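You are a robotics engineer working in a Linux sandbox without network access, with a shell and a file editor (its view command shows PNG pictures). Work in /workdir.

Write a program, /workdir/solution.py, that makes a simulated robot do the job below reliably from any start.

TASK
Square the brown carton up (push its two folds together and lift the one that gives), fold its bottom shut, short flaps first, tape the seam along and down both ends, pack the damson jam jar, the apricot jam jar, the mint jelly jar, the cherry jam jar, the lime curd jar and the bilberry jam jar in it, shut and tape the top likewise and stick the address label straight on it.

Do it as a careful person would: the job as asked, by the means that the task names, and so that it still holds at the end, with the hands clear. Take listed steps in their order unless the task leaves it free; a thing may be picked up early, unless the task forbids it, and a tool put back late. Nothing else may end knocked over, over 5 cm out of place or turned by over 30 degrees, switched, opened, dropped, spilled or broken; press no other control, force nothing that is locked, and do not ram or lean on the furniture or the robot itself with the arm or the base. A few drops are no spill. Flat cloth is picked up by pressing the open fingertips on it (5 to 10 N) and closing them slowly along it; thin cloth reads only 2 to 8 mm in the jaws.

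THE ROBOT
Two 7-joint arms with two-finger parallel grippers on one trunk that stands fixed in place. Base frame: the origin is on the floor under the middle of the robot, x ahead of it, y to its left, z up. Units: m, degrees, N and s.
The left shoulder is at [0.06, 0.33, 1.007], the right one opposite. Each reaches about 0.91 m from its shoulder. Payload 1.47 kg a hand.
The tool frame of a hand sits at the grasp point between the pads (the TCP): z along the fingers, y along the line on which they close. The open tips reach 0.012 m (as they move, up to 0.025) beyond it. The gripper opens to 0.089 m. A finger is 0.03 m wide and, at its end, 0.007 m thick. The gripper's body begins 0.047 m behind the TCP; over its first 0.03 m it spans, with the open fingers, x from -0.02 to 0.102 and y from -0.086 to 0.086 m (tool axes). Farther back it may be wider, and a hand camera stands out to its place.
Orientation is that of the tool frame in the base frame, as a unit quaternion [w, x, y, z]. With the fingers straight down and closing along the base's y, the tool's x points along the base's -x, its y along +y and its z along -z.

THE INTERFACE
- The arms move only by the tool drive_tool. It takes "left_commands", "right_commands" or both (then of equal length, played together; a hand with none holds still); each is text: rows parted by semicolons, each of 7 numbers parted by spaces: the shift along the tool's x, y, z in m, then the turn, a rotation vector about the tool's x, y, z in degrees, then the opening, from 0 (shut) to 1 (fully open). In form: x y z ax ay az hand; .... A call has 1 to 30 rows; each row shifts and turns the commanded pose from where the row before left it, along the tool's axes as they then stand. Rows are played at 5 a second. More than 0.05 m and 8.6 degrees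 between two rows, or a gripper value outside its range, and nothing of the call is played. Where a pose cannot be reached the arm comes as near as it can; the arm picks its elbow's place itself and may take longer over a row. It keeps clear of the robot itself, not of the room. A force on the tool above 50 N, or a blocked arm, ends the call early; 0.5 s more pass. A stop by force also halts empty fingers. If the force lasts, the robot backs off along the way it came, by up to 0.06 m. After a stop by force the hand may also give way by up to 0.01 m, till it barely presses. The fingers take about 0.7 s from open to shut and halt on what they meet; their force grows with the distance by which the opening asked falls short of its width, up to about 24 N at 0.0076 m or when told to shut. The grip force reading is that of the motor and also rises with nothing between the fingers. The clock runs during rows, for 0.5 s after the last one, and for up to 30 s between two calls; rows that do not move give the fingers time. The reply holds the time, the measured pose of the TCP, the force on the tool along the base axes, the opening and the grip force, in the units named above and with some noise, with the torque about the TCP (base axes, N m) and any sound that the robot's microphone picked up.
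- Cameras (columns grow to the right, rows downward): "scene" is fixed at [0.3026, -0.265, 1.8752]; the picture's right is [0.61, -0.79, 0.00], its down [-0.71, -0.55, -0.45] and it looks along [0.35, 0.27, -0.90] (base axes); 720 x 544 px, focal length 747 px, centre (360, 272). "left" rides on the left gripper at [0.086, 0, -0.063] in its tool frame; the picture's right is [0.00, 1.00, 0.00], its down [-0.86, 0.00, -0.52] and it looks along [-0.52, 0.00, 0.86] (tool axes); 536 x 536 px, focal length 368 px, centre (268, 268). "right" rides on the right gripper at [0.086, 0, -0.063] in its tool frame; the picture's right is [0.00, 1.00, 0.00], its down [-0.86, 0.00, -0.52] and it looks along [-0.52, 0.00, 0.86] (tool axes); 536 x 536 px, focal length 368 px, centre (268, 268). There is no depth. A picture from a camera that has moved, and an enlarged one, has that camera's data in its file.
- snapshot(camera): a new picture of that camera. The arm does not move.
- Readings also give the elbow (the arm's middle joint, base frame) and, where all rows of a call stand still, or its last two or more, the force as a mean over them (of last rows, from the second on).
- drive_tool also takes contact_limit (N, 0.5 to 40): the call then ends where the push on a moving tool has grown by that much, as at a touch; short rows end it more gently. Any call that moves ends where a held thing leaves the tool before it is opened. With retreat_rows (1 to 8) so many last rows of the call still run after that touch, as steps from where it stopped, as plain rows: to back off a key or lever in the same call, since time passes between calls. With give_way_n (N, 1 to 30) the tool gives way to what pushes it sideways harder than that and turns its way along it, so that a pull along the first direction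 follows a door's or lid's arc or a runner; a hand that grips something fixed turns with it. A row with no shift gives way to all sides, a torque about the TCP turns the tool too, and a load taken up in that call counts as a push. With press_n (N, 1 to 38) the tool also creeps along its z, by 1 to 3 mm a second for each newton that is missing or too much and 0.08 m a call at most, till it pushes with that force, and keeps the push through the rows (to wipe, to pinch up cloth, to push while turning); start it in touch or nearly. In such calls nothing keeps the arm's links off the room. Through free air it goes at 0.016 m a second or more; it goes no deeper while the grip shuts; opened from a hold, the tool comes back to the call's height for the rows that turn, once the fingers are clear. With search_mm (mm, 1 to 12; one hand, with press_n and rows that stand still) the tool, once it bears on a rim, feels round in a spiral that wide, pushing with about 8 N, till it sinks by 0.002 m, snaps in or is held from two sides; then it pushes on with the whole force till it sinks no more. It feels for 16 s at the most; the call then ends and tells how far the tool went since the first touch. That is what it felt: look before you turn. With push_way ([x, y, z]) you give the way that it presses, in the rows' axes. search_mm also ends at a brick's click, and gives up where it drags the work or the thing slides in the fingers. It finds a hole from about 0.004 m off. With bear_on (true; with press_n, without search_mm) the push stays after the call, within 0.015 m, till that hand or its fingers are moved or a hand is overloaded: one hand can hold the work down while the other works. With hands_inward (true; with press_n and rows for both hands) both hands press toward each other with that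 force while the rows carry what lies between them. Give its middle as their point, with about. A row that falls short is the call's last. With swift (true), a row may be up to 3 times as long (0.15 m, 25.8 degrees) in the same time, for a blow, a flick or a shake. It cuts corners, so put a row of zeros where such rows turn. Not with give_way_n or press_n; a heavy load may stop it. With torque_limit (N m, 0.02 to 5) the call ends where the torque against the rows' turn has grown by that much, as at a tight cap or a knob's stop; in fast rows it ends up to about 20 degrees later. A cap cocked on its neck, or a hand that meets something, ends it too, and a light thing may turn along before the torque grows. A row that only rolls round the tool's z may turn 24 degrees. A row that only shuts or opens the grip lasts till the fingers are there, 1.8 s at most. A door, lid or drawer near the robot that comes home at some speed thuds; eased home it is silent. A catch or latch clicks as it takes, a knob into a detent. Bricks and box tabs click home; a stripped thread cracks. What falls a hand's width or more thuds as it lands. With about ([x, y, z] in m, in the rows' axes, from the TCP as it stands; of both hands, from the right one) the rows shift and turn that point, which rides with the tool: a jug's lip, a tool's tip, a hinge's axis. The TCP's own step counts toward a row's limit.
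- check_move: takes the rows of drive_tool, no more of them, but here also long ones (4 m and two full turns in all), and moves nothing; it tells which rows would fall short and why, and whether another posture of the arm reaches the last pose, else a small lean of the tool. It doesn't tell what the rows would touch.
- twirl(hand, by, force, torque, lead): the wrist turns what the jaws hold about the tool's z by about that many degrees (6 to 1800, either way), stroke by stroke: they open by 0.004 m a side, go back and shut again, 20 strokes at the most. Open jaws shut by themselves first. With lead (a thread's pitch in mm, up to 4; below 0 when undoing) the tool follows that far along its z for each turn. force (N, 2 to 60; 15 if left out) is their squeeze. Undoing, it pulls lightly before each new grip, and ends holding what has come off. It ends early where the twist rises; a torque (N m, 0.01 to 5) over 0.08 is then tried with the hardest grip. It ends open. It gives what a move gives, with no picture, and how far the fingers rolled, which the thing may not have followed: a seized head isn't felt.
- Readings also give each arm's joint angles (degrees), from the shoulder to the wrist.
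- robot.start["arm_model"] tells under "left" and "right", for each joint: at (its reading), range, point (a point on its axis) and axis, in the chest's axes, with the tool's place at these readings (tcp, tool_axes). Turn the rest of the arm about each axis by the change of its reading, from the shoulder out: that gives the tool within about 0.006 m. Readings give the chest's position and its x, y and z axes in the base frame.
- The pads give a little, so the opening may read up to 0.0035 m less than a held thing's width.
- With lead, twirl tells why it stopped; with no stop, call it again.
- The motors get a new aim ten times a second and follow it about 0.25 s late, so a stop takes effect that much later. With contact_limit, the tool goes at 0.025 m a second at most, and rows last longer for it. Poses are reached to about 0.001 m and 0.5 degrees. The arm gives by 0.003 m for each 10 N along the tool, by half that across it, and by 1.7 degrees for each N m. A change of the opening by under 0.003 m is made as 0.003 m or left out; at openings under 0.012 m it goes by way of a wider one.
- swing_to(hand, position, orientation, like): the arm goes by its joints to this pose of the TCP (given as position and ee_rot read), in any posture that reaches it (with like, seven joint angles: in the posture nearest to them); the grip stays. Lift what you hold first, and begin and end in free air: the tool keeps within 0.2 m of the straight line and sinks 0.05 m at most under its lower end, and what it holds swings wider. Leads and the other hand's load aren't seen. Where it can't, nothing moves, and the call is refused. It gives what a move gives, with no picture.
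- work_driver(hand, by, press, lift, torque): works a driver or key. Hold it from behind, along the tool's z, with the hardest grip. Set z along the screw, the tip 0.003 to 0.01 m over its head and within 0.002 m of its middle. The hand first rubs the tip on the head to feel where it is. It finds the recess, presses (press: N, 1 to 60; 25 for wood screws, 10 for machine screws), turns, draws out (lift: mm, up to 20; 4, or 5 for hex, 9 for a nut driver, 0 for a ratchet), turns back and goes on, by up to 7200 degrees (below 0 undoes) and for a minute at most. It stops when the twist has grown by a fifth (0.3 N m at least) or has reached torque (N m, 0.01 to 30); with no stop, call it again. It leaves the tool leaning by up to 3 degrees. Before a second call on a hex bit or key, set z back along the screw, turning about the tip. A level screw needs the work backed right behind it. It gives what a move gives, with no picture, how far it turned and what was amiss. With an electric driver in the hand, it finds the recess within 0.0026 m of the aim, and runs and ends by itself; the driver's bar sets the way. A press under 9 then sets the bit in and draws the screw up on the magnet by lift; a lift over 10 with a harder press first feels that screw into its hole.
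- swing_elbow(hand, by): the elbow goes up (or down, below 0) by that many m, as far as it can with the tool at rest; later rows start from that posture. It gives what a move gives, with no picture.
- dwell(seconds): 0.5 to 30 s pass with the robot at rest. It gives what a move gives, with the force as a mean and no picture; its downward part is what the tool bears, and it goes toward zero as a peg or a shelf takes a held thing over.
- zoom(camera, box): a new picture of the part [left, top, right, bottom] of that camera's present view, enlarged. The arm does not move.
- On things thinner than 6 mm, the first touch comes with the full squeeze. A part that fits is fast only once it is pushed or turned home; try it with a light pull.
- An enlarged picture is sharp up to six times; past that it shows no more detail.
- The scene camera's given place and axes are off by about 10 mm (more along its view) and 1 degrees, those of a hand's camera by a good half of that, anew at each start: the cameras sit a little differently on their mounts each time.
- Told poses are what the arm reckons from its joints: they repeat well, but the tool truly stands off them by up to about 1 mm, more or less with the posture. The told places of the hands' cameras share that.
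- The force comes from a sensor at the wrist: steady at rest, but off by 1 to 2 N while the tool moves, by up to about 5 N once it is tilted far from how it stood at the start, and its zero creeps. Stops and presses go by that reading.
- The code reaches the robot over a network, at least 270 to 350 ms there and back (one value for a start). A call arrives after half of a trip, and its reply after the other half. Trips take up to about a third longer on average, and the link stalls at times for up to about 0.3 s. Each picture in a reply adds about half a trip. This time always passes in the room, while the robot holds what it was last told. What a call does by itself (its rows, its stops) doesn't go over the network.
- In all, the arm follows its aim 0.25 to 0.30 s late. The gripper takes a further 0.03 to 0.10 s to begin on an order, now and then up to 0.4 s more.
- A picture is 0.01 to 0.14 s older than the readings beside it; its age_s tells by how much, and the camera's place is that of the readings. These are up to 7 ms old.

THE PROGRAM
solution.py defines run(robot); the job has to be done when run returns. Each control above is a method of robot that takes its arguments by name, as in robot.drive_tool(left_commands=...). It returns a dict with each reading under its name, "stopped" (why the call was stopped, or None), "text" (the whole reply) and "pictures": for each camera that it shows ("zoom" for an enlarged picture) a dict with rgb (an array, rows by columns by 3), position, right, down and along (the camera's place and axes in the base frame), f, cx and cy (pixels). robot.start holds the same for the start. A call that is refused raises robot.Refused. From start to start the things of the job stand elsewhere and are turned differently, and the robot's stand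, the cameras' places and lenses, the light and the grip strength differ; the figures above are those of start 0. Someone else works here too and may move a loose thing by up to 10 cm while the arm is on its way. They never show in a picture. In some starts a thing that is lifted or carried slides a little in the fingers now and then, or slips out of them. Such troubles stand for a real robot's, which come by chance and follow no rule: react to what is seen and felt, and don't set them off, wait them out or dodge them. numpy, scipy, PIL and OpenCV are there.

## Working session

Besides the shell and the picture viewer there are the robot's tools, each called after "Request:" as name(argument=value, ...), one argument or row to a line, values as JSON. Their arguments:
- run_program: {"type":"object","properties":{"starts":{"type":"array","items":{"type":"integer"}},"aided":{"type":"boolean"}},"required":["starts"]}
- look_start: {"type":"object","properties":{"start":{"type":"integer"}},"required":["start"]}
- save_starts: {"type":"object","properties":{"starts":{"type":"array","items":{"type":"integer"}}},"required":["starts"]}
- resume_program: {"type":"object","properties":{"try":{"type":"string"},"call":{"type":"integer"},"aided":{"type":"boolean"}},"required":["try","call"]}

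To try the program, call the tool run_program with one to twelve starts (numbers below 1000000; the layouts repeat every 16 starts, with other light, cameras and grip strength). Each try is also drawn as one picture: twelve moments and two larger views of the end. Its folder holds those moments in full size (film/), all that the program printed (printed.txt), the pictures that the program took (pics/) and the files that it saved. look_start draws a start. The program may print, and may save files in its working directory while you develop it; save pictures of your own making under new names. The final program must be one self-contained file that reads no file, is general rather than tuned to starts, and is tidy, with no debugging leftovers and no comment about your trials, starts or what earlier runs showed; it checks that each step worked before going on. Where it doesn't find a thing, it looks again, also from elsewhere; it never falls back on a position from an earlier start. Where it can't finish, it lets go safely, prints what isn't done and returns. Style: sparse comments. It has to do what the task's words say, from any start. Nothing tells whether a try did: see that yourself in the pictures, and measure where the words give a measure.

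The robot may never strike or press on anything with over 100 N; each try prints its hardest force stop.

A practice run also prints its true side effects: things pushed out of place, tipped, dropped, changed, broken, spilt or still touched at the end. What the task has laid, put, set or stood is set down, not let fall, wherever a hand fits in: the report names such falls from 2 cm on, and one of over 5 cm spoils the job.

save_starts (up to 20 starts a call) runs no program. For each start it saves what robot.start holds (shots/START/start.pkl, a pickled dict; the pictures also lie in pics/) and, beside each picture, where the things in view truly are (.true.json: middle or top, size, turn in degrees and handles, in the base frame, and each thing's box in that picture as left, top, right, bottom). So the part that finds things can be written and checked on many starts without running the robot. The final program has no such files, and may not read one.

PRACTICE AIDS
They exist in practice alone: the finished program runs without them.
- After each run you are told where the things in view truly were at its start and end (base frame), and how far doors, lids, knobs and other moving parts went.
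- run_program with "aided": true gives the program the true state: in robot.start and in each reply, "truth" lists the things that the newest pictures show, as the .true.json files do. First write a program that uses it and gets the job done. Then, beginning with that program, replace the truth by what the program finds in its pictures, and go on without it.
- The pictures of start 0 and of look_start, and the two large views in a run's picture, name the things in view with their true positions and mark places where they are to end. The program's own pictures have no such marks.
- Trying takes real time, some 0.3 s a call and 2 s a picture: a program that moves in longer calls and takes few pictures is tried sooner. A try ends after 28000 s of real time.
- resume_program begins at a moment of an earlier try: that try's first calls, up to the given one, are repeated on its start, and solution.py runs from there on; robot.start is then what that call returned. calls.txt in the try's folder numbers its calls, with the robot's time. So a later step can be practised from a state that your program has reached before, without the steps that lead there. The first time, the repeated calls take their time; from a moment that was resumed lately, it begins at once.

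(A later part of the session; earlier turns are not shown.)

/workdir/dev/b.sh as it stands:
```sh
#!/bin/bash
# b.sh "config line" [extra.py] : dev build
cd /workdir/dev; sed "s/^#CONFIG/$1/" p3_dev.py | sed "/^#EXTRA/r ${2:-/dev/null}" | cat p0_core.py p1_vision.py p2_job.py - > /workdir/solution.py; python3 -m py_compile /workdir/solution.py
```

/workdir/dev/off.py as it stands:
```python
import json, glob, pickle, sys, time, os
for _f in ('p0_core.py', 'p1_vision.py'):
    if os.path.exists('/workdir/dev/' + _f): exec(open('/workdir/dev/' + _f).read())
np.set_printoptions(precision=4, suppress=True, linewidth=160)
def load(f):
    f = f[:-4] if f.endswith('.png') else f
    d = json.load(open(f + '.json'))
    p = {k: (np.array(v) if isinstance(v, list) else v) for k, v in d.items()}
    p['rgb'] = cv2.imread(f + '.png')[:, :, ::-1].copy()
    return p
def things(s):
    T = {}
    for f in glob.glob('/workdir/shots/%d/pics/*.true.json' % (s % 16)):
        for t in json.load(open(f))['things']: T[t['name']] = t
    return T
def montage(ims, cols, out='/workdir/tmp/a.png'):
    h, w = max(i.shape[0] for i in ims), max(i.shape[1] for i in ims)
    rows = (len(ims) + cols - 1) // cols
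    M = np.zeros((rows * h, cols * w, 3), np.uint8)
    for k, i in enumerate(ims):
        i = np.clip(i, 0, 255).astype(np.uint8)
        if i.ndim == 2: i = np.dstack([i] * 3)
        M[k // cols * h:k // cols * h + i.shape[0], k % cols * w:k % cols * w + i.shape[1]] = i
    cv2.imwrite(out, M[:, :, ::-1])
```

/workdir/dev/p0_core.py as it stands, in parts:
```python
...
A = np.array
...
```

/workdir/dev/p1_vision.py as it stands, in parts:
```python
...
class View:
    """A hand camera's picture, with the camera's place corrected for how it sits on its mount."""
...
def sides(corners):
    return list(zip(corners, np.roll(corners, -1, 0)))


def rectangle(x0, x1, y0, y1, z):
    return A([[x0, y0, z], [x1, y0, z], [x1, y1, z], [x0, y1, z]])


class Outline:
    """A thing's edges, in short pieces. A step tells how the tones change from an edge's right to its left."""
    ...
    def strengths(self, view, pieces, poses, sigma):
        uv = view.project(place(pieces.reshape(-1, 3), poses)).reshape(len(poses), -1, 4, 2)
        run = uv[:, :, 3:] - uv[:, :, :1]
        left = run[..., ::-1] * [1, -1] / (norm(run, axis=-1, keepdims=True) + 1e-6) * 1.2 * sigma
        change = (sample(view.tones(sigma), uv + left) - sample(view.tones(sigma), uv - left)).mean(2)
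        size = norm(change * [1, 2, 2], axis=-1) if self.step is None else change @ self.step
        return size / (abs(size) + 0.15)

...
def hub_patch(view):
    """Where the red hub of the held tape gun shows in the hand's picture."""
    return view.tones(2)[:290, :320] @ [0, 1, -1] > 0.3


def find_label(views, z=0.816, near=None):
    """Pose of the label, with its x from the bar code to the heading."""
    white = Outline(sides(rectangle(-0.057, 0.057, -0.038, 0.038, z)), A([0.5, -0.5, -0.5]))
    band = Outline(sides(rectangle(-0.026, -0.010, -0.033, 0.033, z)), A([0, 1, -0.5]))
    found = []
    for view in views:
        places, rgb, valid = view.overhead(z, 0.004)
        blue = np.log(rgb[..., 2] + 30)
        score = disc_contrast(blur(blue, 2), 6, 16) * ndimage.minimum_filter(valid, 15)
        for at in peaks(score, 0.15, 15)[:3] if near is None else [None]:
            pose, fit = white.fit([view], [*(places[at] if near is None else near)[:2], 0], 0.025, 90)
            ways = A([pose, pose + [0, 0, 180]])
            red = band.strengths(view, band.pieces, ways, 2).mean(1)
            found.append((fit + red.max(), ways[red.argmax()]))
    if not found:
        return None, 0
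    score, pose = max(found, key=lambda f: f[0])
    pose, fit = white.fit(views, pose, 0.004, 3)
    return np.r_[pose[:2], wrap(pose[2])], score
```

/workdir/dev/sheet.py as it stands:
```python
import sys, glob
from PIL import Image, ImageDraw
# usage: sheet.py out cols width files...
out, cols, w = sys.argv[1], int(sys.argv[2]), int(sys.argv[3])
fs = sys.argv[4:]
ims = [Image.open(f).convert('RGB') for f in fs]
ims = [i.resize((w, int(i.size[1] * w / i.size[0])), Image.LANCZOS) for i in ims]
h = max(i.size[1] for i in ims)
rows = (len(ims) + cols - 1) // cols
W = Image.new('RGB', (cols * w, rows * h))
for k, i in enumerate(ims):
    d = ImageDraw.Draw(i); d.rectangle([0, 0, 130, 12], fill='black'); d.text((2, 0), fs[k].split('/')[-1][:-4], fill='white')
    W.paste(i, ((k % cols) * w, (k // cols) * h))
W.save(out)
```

View /workdir/tmp/a.png

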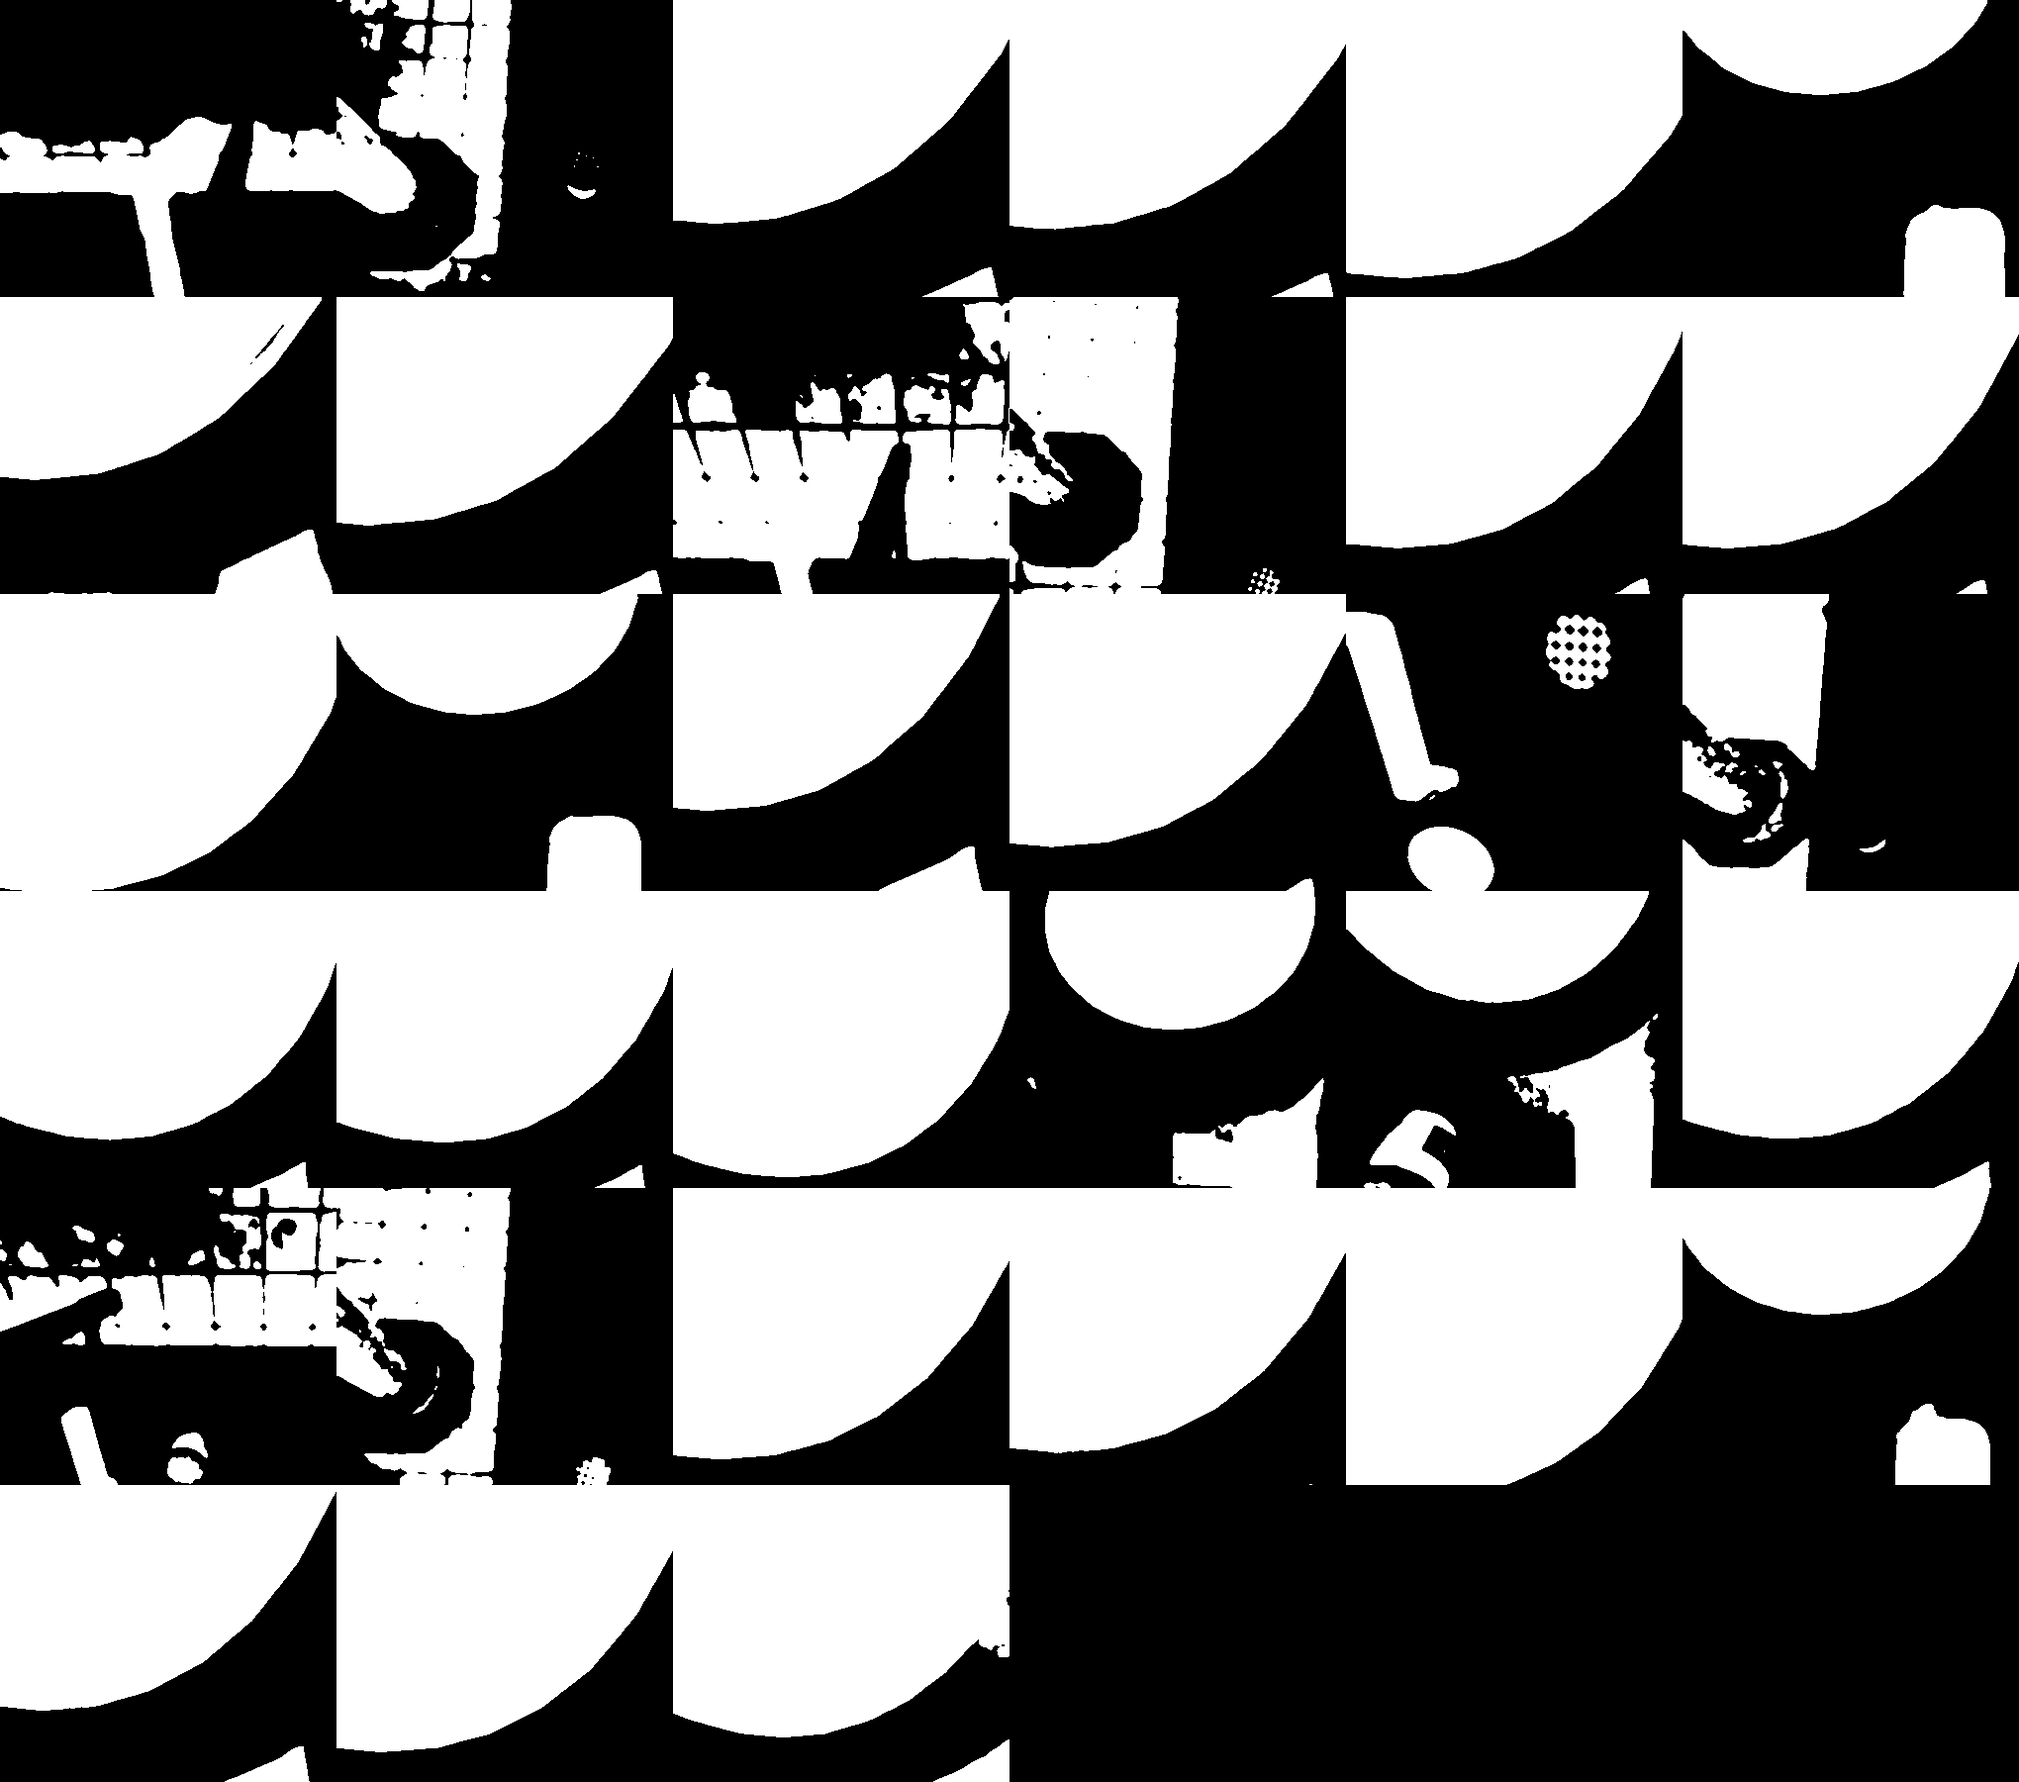

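```bash
cd /workdir; ls runs/044_start49/pics/*.png | tail -8 | tr '\n' ' '; ls runs/044_start49/pics | wc -l; tail -3 runs/044_start49/calls.txt | cut -c1-200; du -sh runs; df -h /workdir | tail -1
```

```text
runs/044_start49/pics/359_left.png runs/044_start49/pics/360_right.png runs/044_start49/pics/365_right.png runs/044_start49/pics/399_left.png runs/044_start49/pics/400_right.png runs/044_start49/pics/404_left.png runs/044_start49/pics/423_left.png runs/044_start49/pics/425_scene.png 140
368 964.2 s snapshot
369 967.2 s drive_tool
370 967.6 s snapshot
983M	runs
/dev/vda        252G  2.5G   79G   3% /
```

```bash
cd /workdir; fs=""; for d in runs/043_start3[245] runs/044_start{49,53,56}; do fs="$fs $(ls $d/pics/*_left.png | tail -2 | tr '\n' ' ')"; done; python3 dev/sheet.py tmp/a.png 4 380 $fs && echo ok
```

```text
ok
```

View /workdir/tmp/a.png

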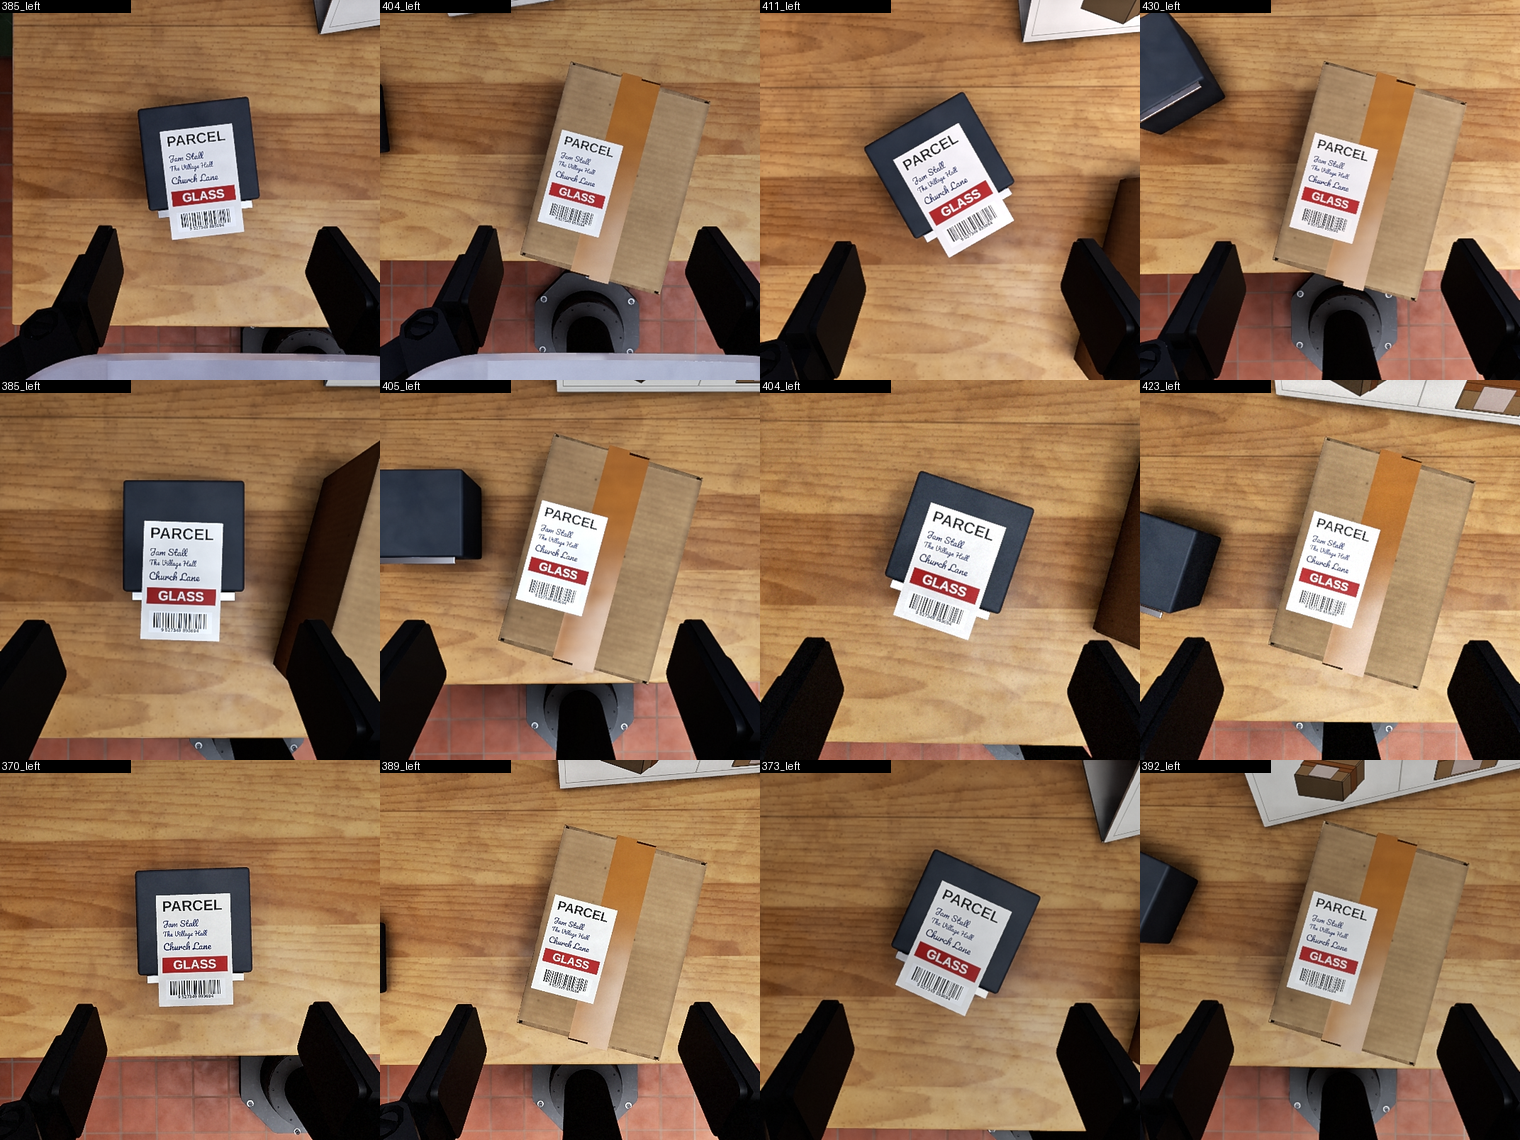

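```bash
cd /workdir; cat > tmp/t.py <<'EOF'
exec(open('/workdir/dev/off.py').read())
for d in ['043_start32','043_start34','043_start35','044_start49','044_start53','044_start56']:
    fs = sorted(glob.glob('/workdir/runs/%s/pics/*_left.png' % d))[-2:]
    for f, z in zip(fs, (0.816, 0.845)):
        v = View(load(f), 'left', 0.0888, np.zeros(6))
        pose, sc = find_label([v], z)
        out = []
        for lo, hi in ((-0.026, -0.010), (-0.029, -0.013), (-0.023,-0.007)):
            band = Outline(sides(rectangle(lo, hi, -0.033, 0.033, z)), A([0, 1, -0.5]))
            out += ['%.2f' % band.strengths(v, band.pieces, A([pose]), s).mean() for s in (2, 4)]
        print(d, z, '%.2f' % sc, out)
EOF
python3 tmp/t.py
```

```text
043_start32 0.816 1.11 ['0.71', '0.80', '0.06', '0.62', '0.79', '0.82']
043_start32 0.845 1.24 ['0.17', '0.68', '0.05', '0.32', '0.76', '0.79']
043_start34 0.816 0.87 ['0.21', '0.72', '0.09', '0.34', '0.83', '0.82']
043_start34 0.845 1.24 ['0.48', '0.75', '0.08', '0.53', '0.83', '0.81']
043_start35 0.816 1.24 ['0.77', '0.80', '0.12', '0.59', '0.80', '0.80']
043_start35 0.845 1.31 ['0.71', '0.78', '0.10', '0.61', '0.83', '0.81']
044_start49 0.816 1.18 ['0.80', '0.81', '0.15', '0.64', '0.76', '0.80']
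044_start49 0.845 1.25 ['0.78', '0.78', '0.17', '0.66', '0.77', '0.78']
044_start53 0.816 0.71 ['0.19', '0.73', '0.10', '0.39', '0.84', '0.83']
044_start53 0.845 1.13 ['0.51', '0.76', '0.09', '0.54', '0.84', '0.81']
044_start56 0.816 1.06 ['0.34', '0.76', '0.09', '0.40', '0.85', '0.83']
044_start56 0.845 1.23 ['0.55', '0.75', '0.09', '0.53', '0.83', '0.80']
```

```bash
cd /workdir; sed -i 's/rectangle(-0.026, -0.010, -0.033, 0.033, z)/rectangle(-0.024, -0.008, -0.033, 0.033, z)/; s/band.strengths(view, band.pieces, ways, 2)/band.strengths(view, band.pieces, ways, 4)/' dev/p1_vision.py; python3 tmp/t.py | cut -c1-24 | tr '\n' ';'; dev/b.sh "LAST=99"; cat dev/fake.py | head -40
```

```text
043_start32 0.816 1.16 [;043_start32 0.845 1.23 [;043_start34 0.816 1.48 [;043_start34 0.845 1.49 [;043_start35 0.816 1.22 [;043_start35 0.845 1.28 [;044_start49 0.816 1.16 [;044_start49 0.845 1.21 [;044_start53 0.816 1.34 [;044_start53 0.845 1.45 [;044_start56 0.816 1.56 [;044_start56 0.845 1.53 [;import traceback, sys
for _f in ('p0_core.py', 'p1_vision.py', 'p2_job.py'):
    exec(compile(open('/workdir/dev/' + _f).read().replace('felt = (arms', 'felt = push #'), _f, 'exec'))
print(hanging(-90)[:, 1])
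class Fake:
    class Refused(Exception): pass
    def __init__(s):
        s.p = {h: (A([0.42, 0.33 * k, 1.12]), hanging(0), 1.0) for h, k in SIDE.items()}
        s.t = 0; s.start = s.reply(); s.worst = {}
    def reply(s):
        r = {'chest position': [0, 0, 1.007], 'text': 'heard: rip snap', 'stopped': None, 'clock': s.t}
        for h, (p, R, o) in s.p.items():
            x, y, z, w = Rotation.from_matrix(R).as_quat()
            r.update({h + '_position': p, h + '_ee_rot': [w, x, y, z], h + '_opening': o * STROKE, h + '_wrist_force': [0, 0, 0], h + '_joint angles': [0] * 7})
        return r
    def drive_tool(s, **kw):
        who = [f.name + ':' + str(f.lineno) for f in traceback.extract_stack()[:-1] if f.filename == 'p2_job.py'][:1]
        for h in SIDE:
            if h + '_commands' not in kw: continue
            p, R, o = s.p[h]; ds = []
            rows = kw[h + '_commands'].split(';')
            for row in rows:
                v = A(row.split(), float)
                assert norm(v[:3]) < 0.05 and norm(v[3:6]) < 8.6 and 0 <= v[6] <= 1, (who, v)
                p = p + R @ v[:3]; R = R @ Rotation.from_rotvec(v[3:6], degrees=True).as_matrix(); o = v[6]
                ds.append(norm(p - WRIST * R[:, 2] - [0.06, 0.33 * SIDE[h], 1.007]))
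            s.p[h] = p, R, o
            if max(ds) > 0.68 or min(ds) < 0.24: print('   ', who, h, '%.3f %.3f' % (min(ds), max(ds)))
        s.t += len(rows) / 5 + 0.9
        return s.reply()
Arms.grip = lambda self, h, w: self.move(h, opening=0.1, hold=4)
for x in (0.555, 0.6):
    print('x', x)
    job = Job(Fake())
    job.work = A([x, 0.01, WORK_YAW]); job.gun = A([0.77, -0.45, 0]); job.label = A([0.63, 0.385, 0])
    job.carton, job.height = A([x + 0.008, -0.09, 0]), LYING
    def find_carton(state, hands=SIDE):
        job.look_at_carton(hands)
        if state == 'folded' and job.height > 0.8: job.carton = job.carton + [0.008, 0.007, 5]
    job.find_carton = find_carton
```

Request:
run_program(
  starts=[52,55,9,10],
  aided=true,
)

```text
start 52: the program ran to its end; ended at 1093 s after 434 calls; force stops 0; side effects: none; picture: runs/049_start52/film.png
truly, at the start (base frame, m): brown carton middle [0.655, -0.015, 0.742], turned -90.0 degrees; damson jam jar middle [0.535, 0.164, 0.772], turned -124.0 degrees; brown carton inside top [0.61, -0.015, 0.828], turned -90.0 degrees; apricot jam jar middle [0.837, 0.034, 0.772], turned 15.0 degrees; mint jelly jar middle [0.839, -0.064, 0.772], turned 158.0 degrees; cherry jam jar middle [0.583, -0.373, 0.772], turned 162.0 degrees; lime curd jar middle [0.667, -0.371, 0.772], turned 56.0 degrees; bilberry jam jar middle [0.812, -0.361, 0.772], turned -153.0 degrees; address label middle [0.68, 0.285, 0.816], turned -90.0 degrees; brown carton left bottom flap middle [0.565, 0.02, 0.749], turned to 0.0 degrees (shut 90.0, open 0.0); brown carton front bottom flap middle [0.561, -0.015, 0.742], turned to 0.0 degrees (shut 90.0, open 0.0)
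truly, at the end (base frame, m): brown carton middle [0.569, -0.07, 0.792], turned 166.0 degrees; address label middle [0.584, 0.058, 0.845], turned -104.0 degrees; brown carton right top flap middle [0.516, 0.032, 0.839], turned to 89.8 degrees (shut 90.0, open 0.0); brown carton back top flap middle [0.605, 0.055, 0.843], turned to 90.0 degrees (shut 90.0, open 0.0); brown carton right wall middle [0.474, 0.044, 0.792], turned to 91.1 degrees (shut 90.0, open 0.0); brown carton front top flap middle [0.58, -0.028, 0.843], turned to 90.0 degrees (shut 90.0, open 0.0); brown carton back wall middle [0.616, 0.097, 0.792], turned to 88.9 degrees (shut 90.0, open 0.0)
truly, parts that move: brown carton left bottom flap turns from 90 (shut) to 0 (open) degrees: 0 at the start, 0 to 96.3 on the way, 89.7 at the end; brown carton front bottom flap turns from 90 (shut) to 0 (open) degrees: 0 at the start, -32.8 to 90.3 on the way, 90 at the end; brown carton right bottom flap turns from 90 (shut) to 0 (open) degrees: -0 at the start, -0 to 96.5 on the way, 89.7 at the end; brown carton back bottom flap turns from 90 (shut) to 0 (open) degrees: 0 at the start, -33.6 to 90.3 on the way, 90 at the end; brown carton back wall turns from 90 (shut) to 0 (open) degrees: 178 at the start, 45 to 178 on the way, 88.9 at the end; brown carton right wall turns from 90 (shut) to 0 (open) degrees: 2 at the start, 2 to 135 on the way, 91.1 at the end; brown carton left wall turns from 90 (shut) to 0 (open) degrees: 2 at the start, 2 to 110.1 on the way, 91.1 at the end; brown carton back top flap turns from 90 (shut) to 0 (open) degrees: 0 at the start, -32.4 to 90.3 on the way, 90 at the end
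snag 79 a thing slipped out of the right hand
snag 251 the left hand missed its grip
done 1092.1

start 55: the program ran to its end; ended at 602 s after 274 calls; force stops 0; side effects: none; picture: runs/049_start55/film.png
truly, at the start (base frame, m): brown carton middle [0.605, 0.085, 0.742], turned -90.0 degrees; damson jam jar middle [0.458, 0.333, 0.772], turned 129.0 degrees; brown carton inside top [0.56, 0.085, 0.828], turned -90.0 degrees; apricot jam jar middle [0.779, 0.159, 0.772], turned -10.0 degrees; mint jelly jar middle [0.763, 0.256, 0.772], turned -133.0 degrees; cherry jam jar middle [0.784, -0.215, 0.772], turned -85.0 degrees; lime curd jar middle [0.489, -0.253, 0.772], turned 7.0 degrees; bilberry jam jar middle [0.695, -0.262, 0.772], turned -99.0 degrees; address label middle [0.63, 0.385, 0.816], turned -90.0 degrees; brown carton left bottom flap middle [0.515, 0.12, 0.749], turned to 0.0 degrees (shut 90.0, open 0.0); label feeder middle [0.656, 0.385, 0.777], turned -90.0 degrees; brown carton front bottom flap middle [0.511, 0.085, 0.742], turned to 0.0 degrees (shut 90.0, open 0.0); brown carton left wall middle [0.605, 0.12, 0.749], turned to 2.0 degrees (shut 90.0, open 0.0); brown carton back bottom flap middle [0.511, -0.085, 0.752], turned to 0.0 degrees (shut 90.0, open 0.0); brown carton left top flap middle [0.695, 0.12, 0.749], turned to 0.0 degrees (shut 90.0, open 0.0); brown carton front top flap middle [0.699, 0.085, 0.742], turned to 0.0 degrees (shut 90.0, open 0.0)
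truly, at the end (base frame, m): brown carton middle [0.545, -0.067, 0.876], turned -13.0 degrees; damson jam jar middle [0.458, 0.333, 0.772], turned 129.0 degrees; brown carton inside top [0.564, 0.018, 0.921], turned -13.0 degrees; apricot jam jar middle [0.681, 0.527, 0.772], turned 0.0 degrees; mint jelly jar middle [0.718, 0.253, 0.772], turned -154.0 degrees; cherry jam jar middle [0.589, -0.523, 0.772], turned -113.0 degrees; lime curd jar middle [0.489, -0.253, 0.772], turned 7.0 degrees; bilberry jam jar middle [0.695, -0.522, 0.772], turned 178.0 degrees; address label middle [0.63, 0.385, 0.816], turned -90.0 degrees; brown carton back bottom flap middle [0.571, 0.073, 0.957], turned to 45.5 degrees (shut 90.0, open 0.0); brown carton left bottom flap middle [0.485, 0.037, 0.924], turned to 88.6 degrees (shut 90.0, open 0.0); brown carton front bottom flap middle [0.552, -0.034, 0.954], turned to 51.6 degrees (shut 90.0, open 0.0); brown carton back wall middle [0.578, 0.104, 0.876], turned to 88.3 degrees (shut 90.0, open 0.0); brown carton left wall middle [0.443, 0.045, 0.876], turned to 91.7 degrees (shut 90.0, open 0.0); label feeder middle [0.656, 0.385, 0.777], turned -90.0 degrees; red tape gun middle [0.632, -0.382, 0.769], turned -3.0 degrees
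truly, parts that move: brown carton left bottom flap turns from 90 (shut) to 0 (open) degrees: 0 at the start, 0 to 97 on the way, 88.6 at the end; brown carton front bottom flap turns from 90 (shut) to 0 (open) degrees: 0 at the start, -33.5 to 90.3 on the way, 51.6 at the end; brown carton left wall turns from 90 (shut) to 0 (open) degrees: 2 at the start, 2 to 109.6 on the way, 91.7 at the end; brown carton back bottom flap turns from 90 (shut) to 0 (open) degrees: 0 at the start, -34 to 90.3 on the way, 45.5 at the end; brown carton left top flap turns from 90 (shut) to 0 (open) degrees: 0 at the start, -0.1 to 0 on the way, -0.1 at the end; brown carton front top flap turns from 90 (shut) to 0 (open) degrees: 0 at the start, -1 to 0.6 on the way, 0.6 at the end; brown carton back wall turns from 90 (shut) to 0 (open) degrees: 178 at the start, 45.4 to 178 on the way, 88.3 at the end; brown carton back top flap turns from 90 (shut) to 0 (open) degrees: 0 at the start, 0 to 1.5 on the way, 1.5 at the end
snag 129 the tape gun is held in the wrong place
snag 163 the tape gun is held in the wrong place
snag 197 the tape gun is held in the wrong place
snag 231 the tape gun is held in the wrong place
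snag 265 the tape gun is held in the wrong place
FAILED step 7 tape the bottom Snag('the tape gun is held in the wrong place') call 273

start 9: the program ran to its end; ended at 892 s after 360 calls; force stops 0; side effects: none; picture: runs/049_start9/film.png
truly, at the start (base frame, m): brown carton middle [0.555, 0.035, 0.742], turned -90.0 degrees; damson jam jar middle [0.459, 0.311, 0.772], turned 0.0 degrees; brown carton inside top [0.51, 0.035, 0.828], turned -90.0 degrees; apricot jam jar middle [0.512, 0.218, 0.772], turned 157.0 degrees; mint jelly jar middle [0.405, 0.188, 0.772], turned -2.0 degrees; cherry jam jar middle [0.609, -0.313, 0.772], turned 14.0 degrees; lime curd jar middle [0.738, -0.115, 0.772], turned -150.0 degrees; bilberry jam jar middle [0.737, -0.283, 0.772], turned 7.0 degrees; address label middle [0.58, 0.335, 0.816], turned -90.0 degrees; brown carton back bottom flap middle [0.461, -0.135, 0.752], turned to 0.0 degrees (shut 90.0, open 0.0); brown carton left bottom flap middle [0.465, 0.07, 0.749], turned to 0.0 degrees (shut 90.0, open 0.0); brown carton back wall middle [0.555, -0.135, 0.752], turned to 178.0 degrees (shut 90.0, open 0.0); brown carton front bottom flap middle [0.461, 0.035, 0.742], turned to 0.0 degrees (shut 90.0, open 0.0); brown carton left wall middle [0.555, 0.07, 0.749], turned to 2.0 degrees (shut 90.0, open 0.0); label feeder middle [0.606, 0.335, 0.777], turned -90.0 degrees; brown carton left top flap middle [0.645, 0.07, 0.749], turned to 0.0 degrees (shut 90.0, open 0.0)
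truly, at the end (base frame, m): brown carton middle [0.532, -0.074, 0.792], turned 165.0 degrees; address label middle [0.549, 0.053, 0.845], turned -106.0 degrees; label feeder middle [0.606, 0.335, 0.777], turned -90.0 degrees; red tape gun middle [0.586, -0.434, 0.769], turned 0.0 degrees; brown carton right top flap middle [0.48, 0.028, 0.839], turned to 89.9 degrees (shut 90.0, open 0.0); brown carton back top flap middle [0.57, 0.051, 0.843], turned to 90.2 degrees (shut 90.0, open 0.0); brown carton front top flap middle [0.543, -0.032, 0.843], turned to 90.2 degrees (shut 90.0, open 0.0); brown carton back wall middle [0.581, 0.093, 0.792], turned to 88.5 degrees (shut 90.0, open 0.0); brown carton right wall middle [0.439, 0.04, 0.792], turned to 91.5 degrees (shut 90.0, open 0.0)
truly, parts that move: brown carton back bottom flap turns from 90 (shut) to 0 (open) degrees: 0 at the start, -33.6 to 90.3 on the way, 90 at the end; brown carton left bottom flap turns from 90 (shut) to 0 (open) degrees: 0 at the start, 0 to 97 on the way, 89.7 at the end; brown carton back wall turns from 90 (shut) to 0 (open) degrees: 178 at the start, 45 to 178 on the way, 88.5 at the end; brown carton front bottom flap turns from 90 (shut) to 0 (open) degrees: 0 at the start, -33.8 to 90.3 on the way, 90 at the end; brown carton left wall turns from 90 (shut) to 0 (open) degrees: 2 at the start, 2 to 109.7 on the way, 91.5 at the end; brown carton left top flap turns from 90 (shut) to 0 (open) degrees: 0 at the start, 0 to 96.1 on the way, 89.9 at the end; brown carton back top flap turns from 90 (shut) to 0 (open) degrees: 0 at the start, -32.9 to 90.3 on the way, 90.2 at the end; brown carton front top flap turns from 90 (shut) to 0 (open) degrees: 0 at the start, -33.1 to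 90.3 on the way, 90.2 at the end
done 891.2

start 10: the program ran to its end; ended at 978 s after 388 calls; force stops 0; side effects: none; picture: runs/049_start10/film.png
truly, at the start (base frame, m): brown carton middle [0.649, 0.024, 0.742], turned -95.0 degrees; damson jam jar middle [0.504, 0.217, 0.772], turned -12.0 degrees; brown carton inside top [0.605, 0.028, 0.828], turned -95.0 degrees; apricot jam jar middle [0.839, 0.051, 0.772], turned -109.0 degrees; mint jelly jar middle [0.814, 0.159, 0.772], turned 132.0 degrees; cherry jam jar middle [0.493, -0.321, 0.772], turned 57.0 degrees; lime curd jar middle [0.667, -0.305, 0.772], turned -4.0 degrees; bilberry jam jar middle [0.835, -0.071, 0.772], turned -32.0 degrees; address label middle [0.532, 0.356, 0.816], turned -90.0 degrees; brown carton back bottom flap middle [0.541, -0.137, 0.752], turned to 0.0 degrees (shut 90.0, open 0.0); brown carton left bottom flap middle [0.563, 0.067, 0.749], turned to 0.0 degrees (shut 90.0, open 0.0); brown carton front bottom flap middle [0.556, 0.033, 0.742], turned to 0.0 degrees (shut 90.0, open 0.0); label feeder middle [0.558, 0.356, 0.777], turned -90.0 degrees; brown carton back wall middle [0.634, -0.145, 0.752], turned to 178.0 degrees (shut 90.0, open 0.0); brown carton left wall middle [0.653, 0.059, 0.749], turned to 2.0 degrees (shut 90.0, open 0.0); red tape gun middle [0.628, -0.435, 0.769], turned 0.0 degrees
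truly, at the end (base frame, m): brown carton middle [0.526, -0.071, 0.792], turned 165.0 degrees; address label middle [0.545, 0.058, 0.845], turned -105.0 degrees; label feeder middle [0.558, 0.356, 0.777], turned -90.0 degrees; brown carton right top flap middle [0.475, 0.031, 0.839], turned to 89.8 degrees (shut 90.0, open 0.0); brown carton back top flap middle [0.565, 0.053, 0.843], turned to 90.1 degrees (shut 90.0, open 0.0); brown carton front top flap middle [0.537, -0.029, 0.843], turned to 90.1 degrees (shut 90.0, open 0.0); brown carton back wall middle [0.576, 0.095, 0.792], turned to 88.3 degrees (shut 90.0, open 0.0); brown carton right wall middle [0.433, 0.044, 0.792], turned to 91.7 degrees (shut 90.0, open 0.0); red tape gun middle [0.637, -0.434, 0.769], turned 0.0 degrees
truly, parts that move: brown carton back bottom flap turns from 90 (shut) to 0 (open) degrees: 0 at the start, -33.4 to 90.3 on the way, 90 at the end; brown carton left bottom flap turns from 90 (shut) to 0 (open) degrees: 0 at the start, 0 to 96.6 on the way, 89.7 at the end; brown carton front bottom flap turns from 90 (shut) to 0 (open) degrees: 0 at the start, -33.5 to 90.3 on the way, 90 at the end; brown carton back wall turns from 90 (shut) to 0 (open) degrees: 178 at the start, 45 to 178 on the way, 88.3 at the end; brown carton left wall turns from 90 (shut) to 0 (open) degrees: 2 at the start, 2 to 109.4 on the way, 91.7 at the end; brown carton back top flap turns from 90 (shut) to 0 (open) degrees: 0 at the start, -32.5 to 90.3 on the way, 90.1 at the end; brown carton right bottom flap turns from 90 (shut) to 0 (open) degrees: -0 at the start, -0 to 96.3 on the way, 89.7 at the end; brown carton right wall turns from 90 (shut) to 0 (open) degrees: 2 at the start, 2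 to 135 on the way, 91.7 at the end
snag 243 a thing slipped out of the right hand
done 977.0
```

```bash
cd /workdir; grep -h "HUB\|OFFSET" runs/049*/log.txt; grep -h PACKED runs/049*/log.txt | cut -c1-120 | awk 'NR%7==0'; ls runs/049_start55/pics/*right.png | sed -n 14,22p | tr '\n' ' '; cat > tmp/t.py <<'EOF'
exec(open('/workdir/dev/off.py').read())
for f in sorted(glob.glob('/workdir/runs/049_start55/pics/*_right.png')):
    v = View(load(f), 'right', 0.022, np.zeros(6))
    if v.eye[2] < 0.85: print(f[-13:], hub_patch(v).mean(), v.eye); g = f
montage([load(g)['rgb'], hub_patch(View(load(g), 'right', 0.022, np.zeros(6)))*255], 2)
EOF
python3 tmp/t.py; grep "VISION find_gun" runs/049_start55/log.txt | tail -3
```

```text
HUB 0.904 0.906 0.003
HUB 0.904 0.883 0.022
OFFSET 5.9 0.0 3.7 (-0.123, 0.005, 180, 36) HUBEND 0.749
HUB 0.841 0.840 0.003
HUB 0.841 0.823 0.018
OFFSET 3.2 0.0 2.9 (-0.123, 0.005, 180, 36) HUBEND 0.834
HUB 0.737 0.728 0.009
HUB 0.737 0.726 0.016
OFFSET 3.1 0.0 4.5 (-0.123, 0.005, 180, 36) HUBEND 0.629
HUB 0.731 0.731 0.001
HUB 0.731 0.731 0.010
OFFSET 4.2 0.0 3.5 (-0.123, 0.005, 180, 45) HUBEND 0.748
HUB 0.869 0.867 0.002
HUB 0.869 0.863 0.008
OFFSET 3.2 0.0 3.6 (-0.123, 0.005, 180, 36) HUBEND 0.862
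HUB 0.833 0.802 0.031
HUB 0.833 0.803 0.030
OFFSET -0.4 0.0 4.3 (-0.123, 0.005, 180, 45) HUBEND 0.813
PACKED [3, 3, 3, 2, 2, 3] [] -40,56 -40,-2 41,56 -45,-58 41,-55 41,-1
PACKED [3, 3, 2, 2, 3, 3] [] 41,59 -45,58 -43,-55 40,-57 -41,1 42,-2
PACKED [3, 3, 3, 2, 3, 2] [] -43,-0 40,58 -43,58 43,-59 42,-1 -41,-59
runs/049_start55/pics/139_right.png runs/049_start55/pics/151_right.png runs/049_start55/pics/157_right.png runs/049_start55/pics/161_right.png runs/049_start55/pics/175_right.png runs/049_start55/pics/178_right.png runs/049_start55/pics/181_right.png runs/049_start55/pics/185_right.png runs/049_start55/pics/192_right.png 161_right.png 0.9725 [ 0.6531 -0.4034  0.8359]
199_right.png 0.9808081896551725 [ 0.6544 -0.4036  0.8362]
236_right.png 0.9727801724137931 [ 0.6535 -0.4016  0.8355]
273_right.png 0.9655387931034483 [ 0.6538 -0.4013  0.8359]
309_right.png 0.9790948275862069 [ 0.6567 -0.402   0.8372]
VISION find_gun [ 0.772 -0.436 -2.   ]
VISION find_gun [ 0.771 -0.436 -2.5  ]
VISION find_gun [ 0.772 -0.437 -2.75 ]
```

```bash
cd /workdir; cat > tmp/t.py <<'EOF'
exec(open('/workdir/dev/off.py').read())
ims=[]
for s in (10, 52):
    k=0
    for f in sorted(glob.glob('/workdir/runs/049_start%d/pics/*_right.png' % s)):
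        v = View(load(f), 'right', 0.022, np.zeros(6))
        m = hub_patch(v)
        if m[:100,:100].mean() > 0.9 and m.mean() > 0.55 and k < 4: print(s, f[-13:], m.mean()); ims.append(cv2.resize(load(f)['rgb'], (360,360))); k+=1
montage(ims, 4)
EOF
python3 tmp/t.py
```

```text
10 178_right.png 0.9035668103448276
10 180_right.png 0.9061314655172413
10 185_right.png 0.8829525862068965
10 207_right.png 0.7486422413793103
52 219_right.png 0.7365301724137931
52 221_right.png 0.7276185344827586
52 226_right.png 0.7263469827586206
52 247_right.png 0.6294719827586207
```

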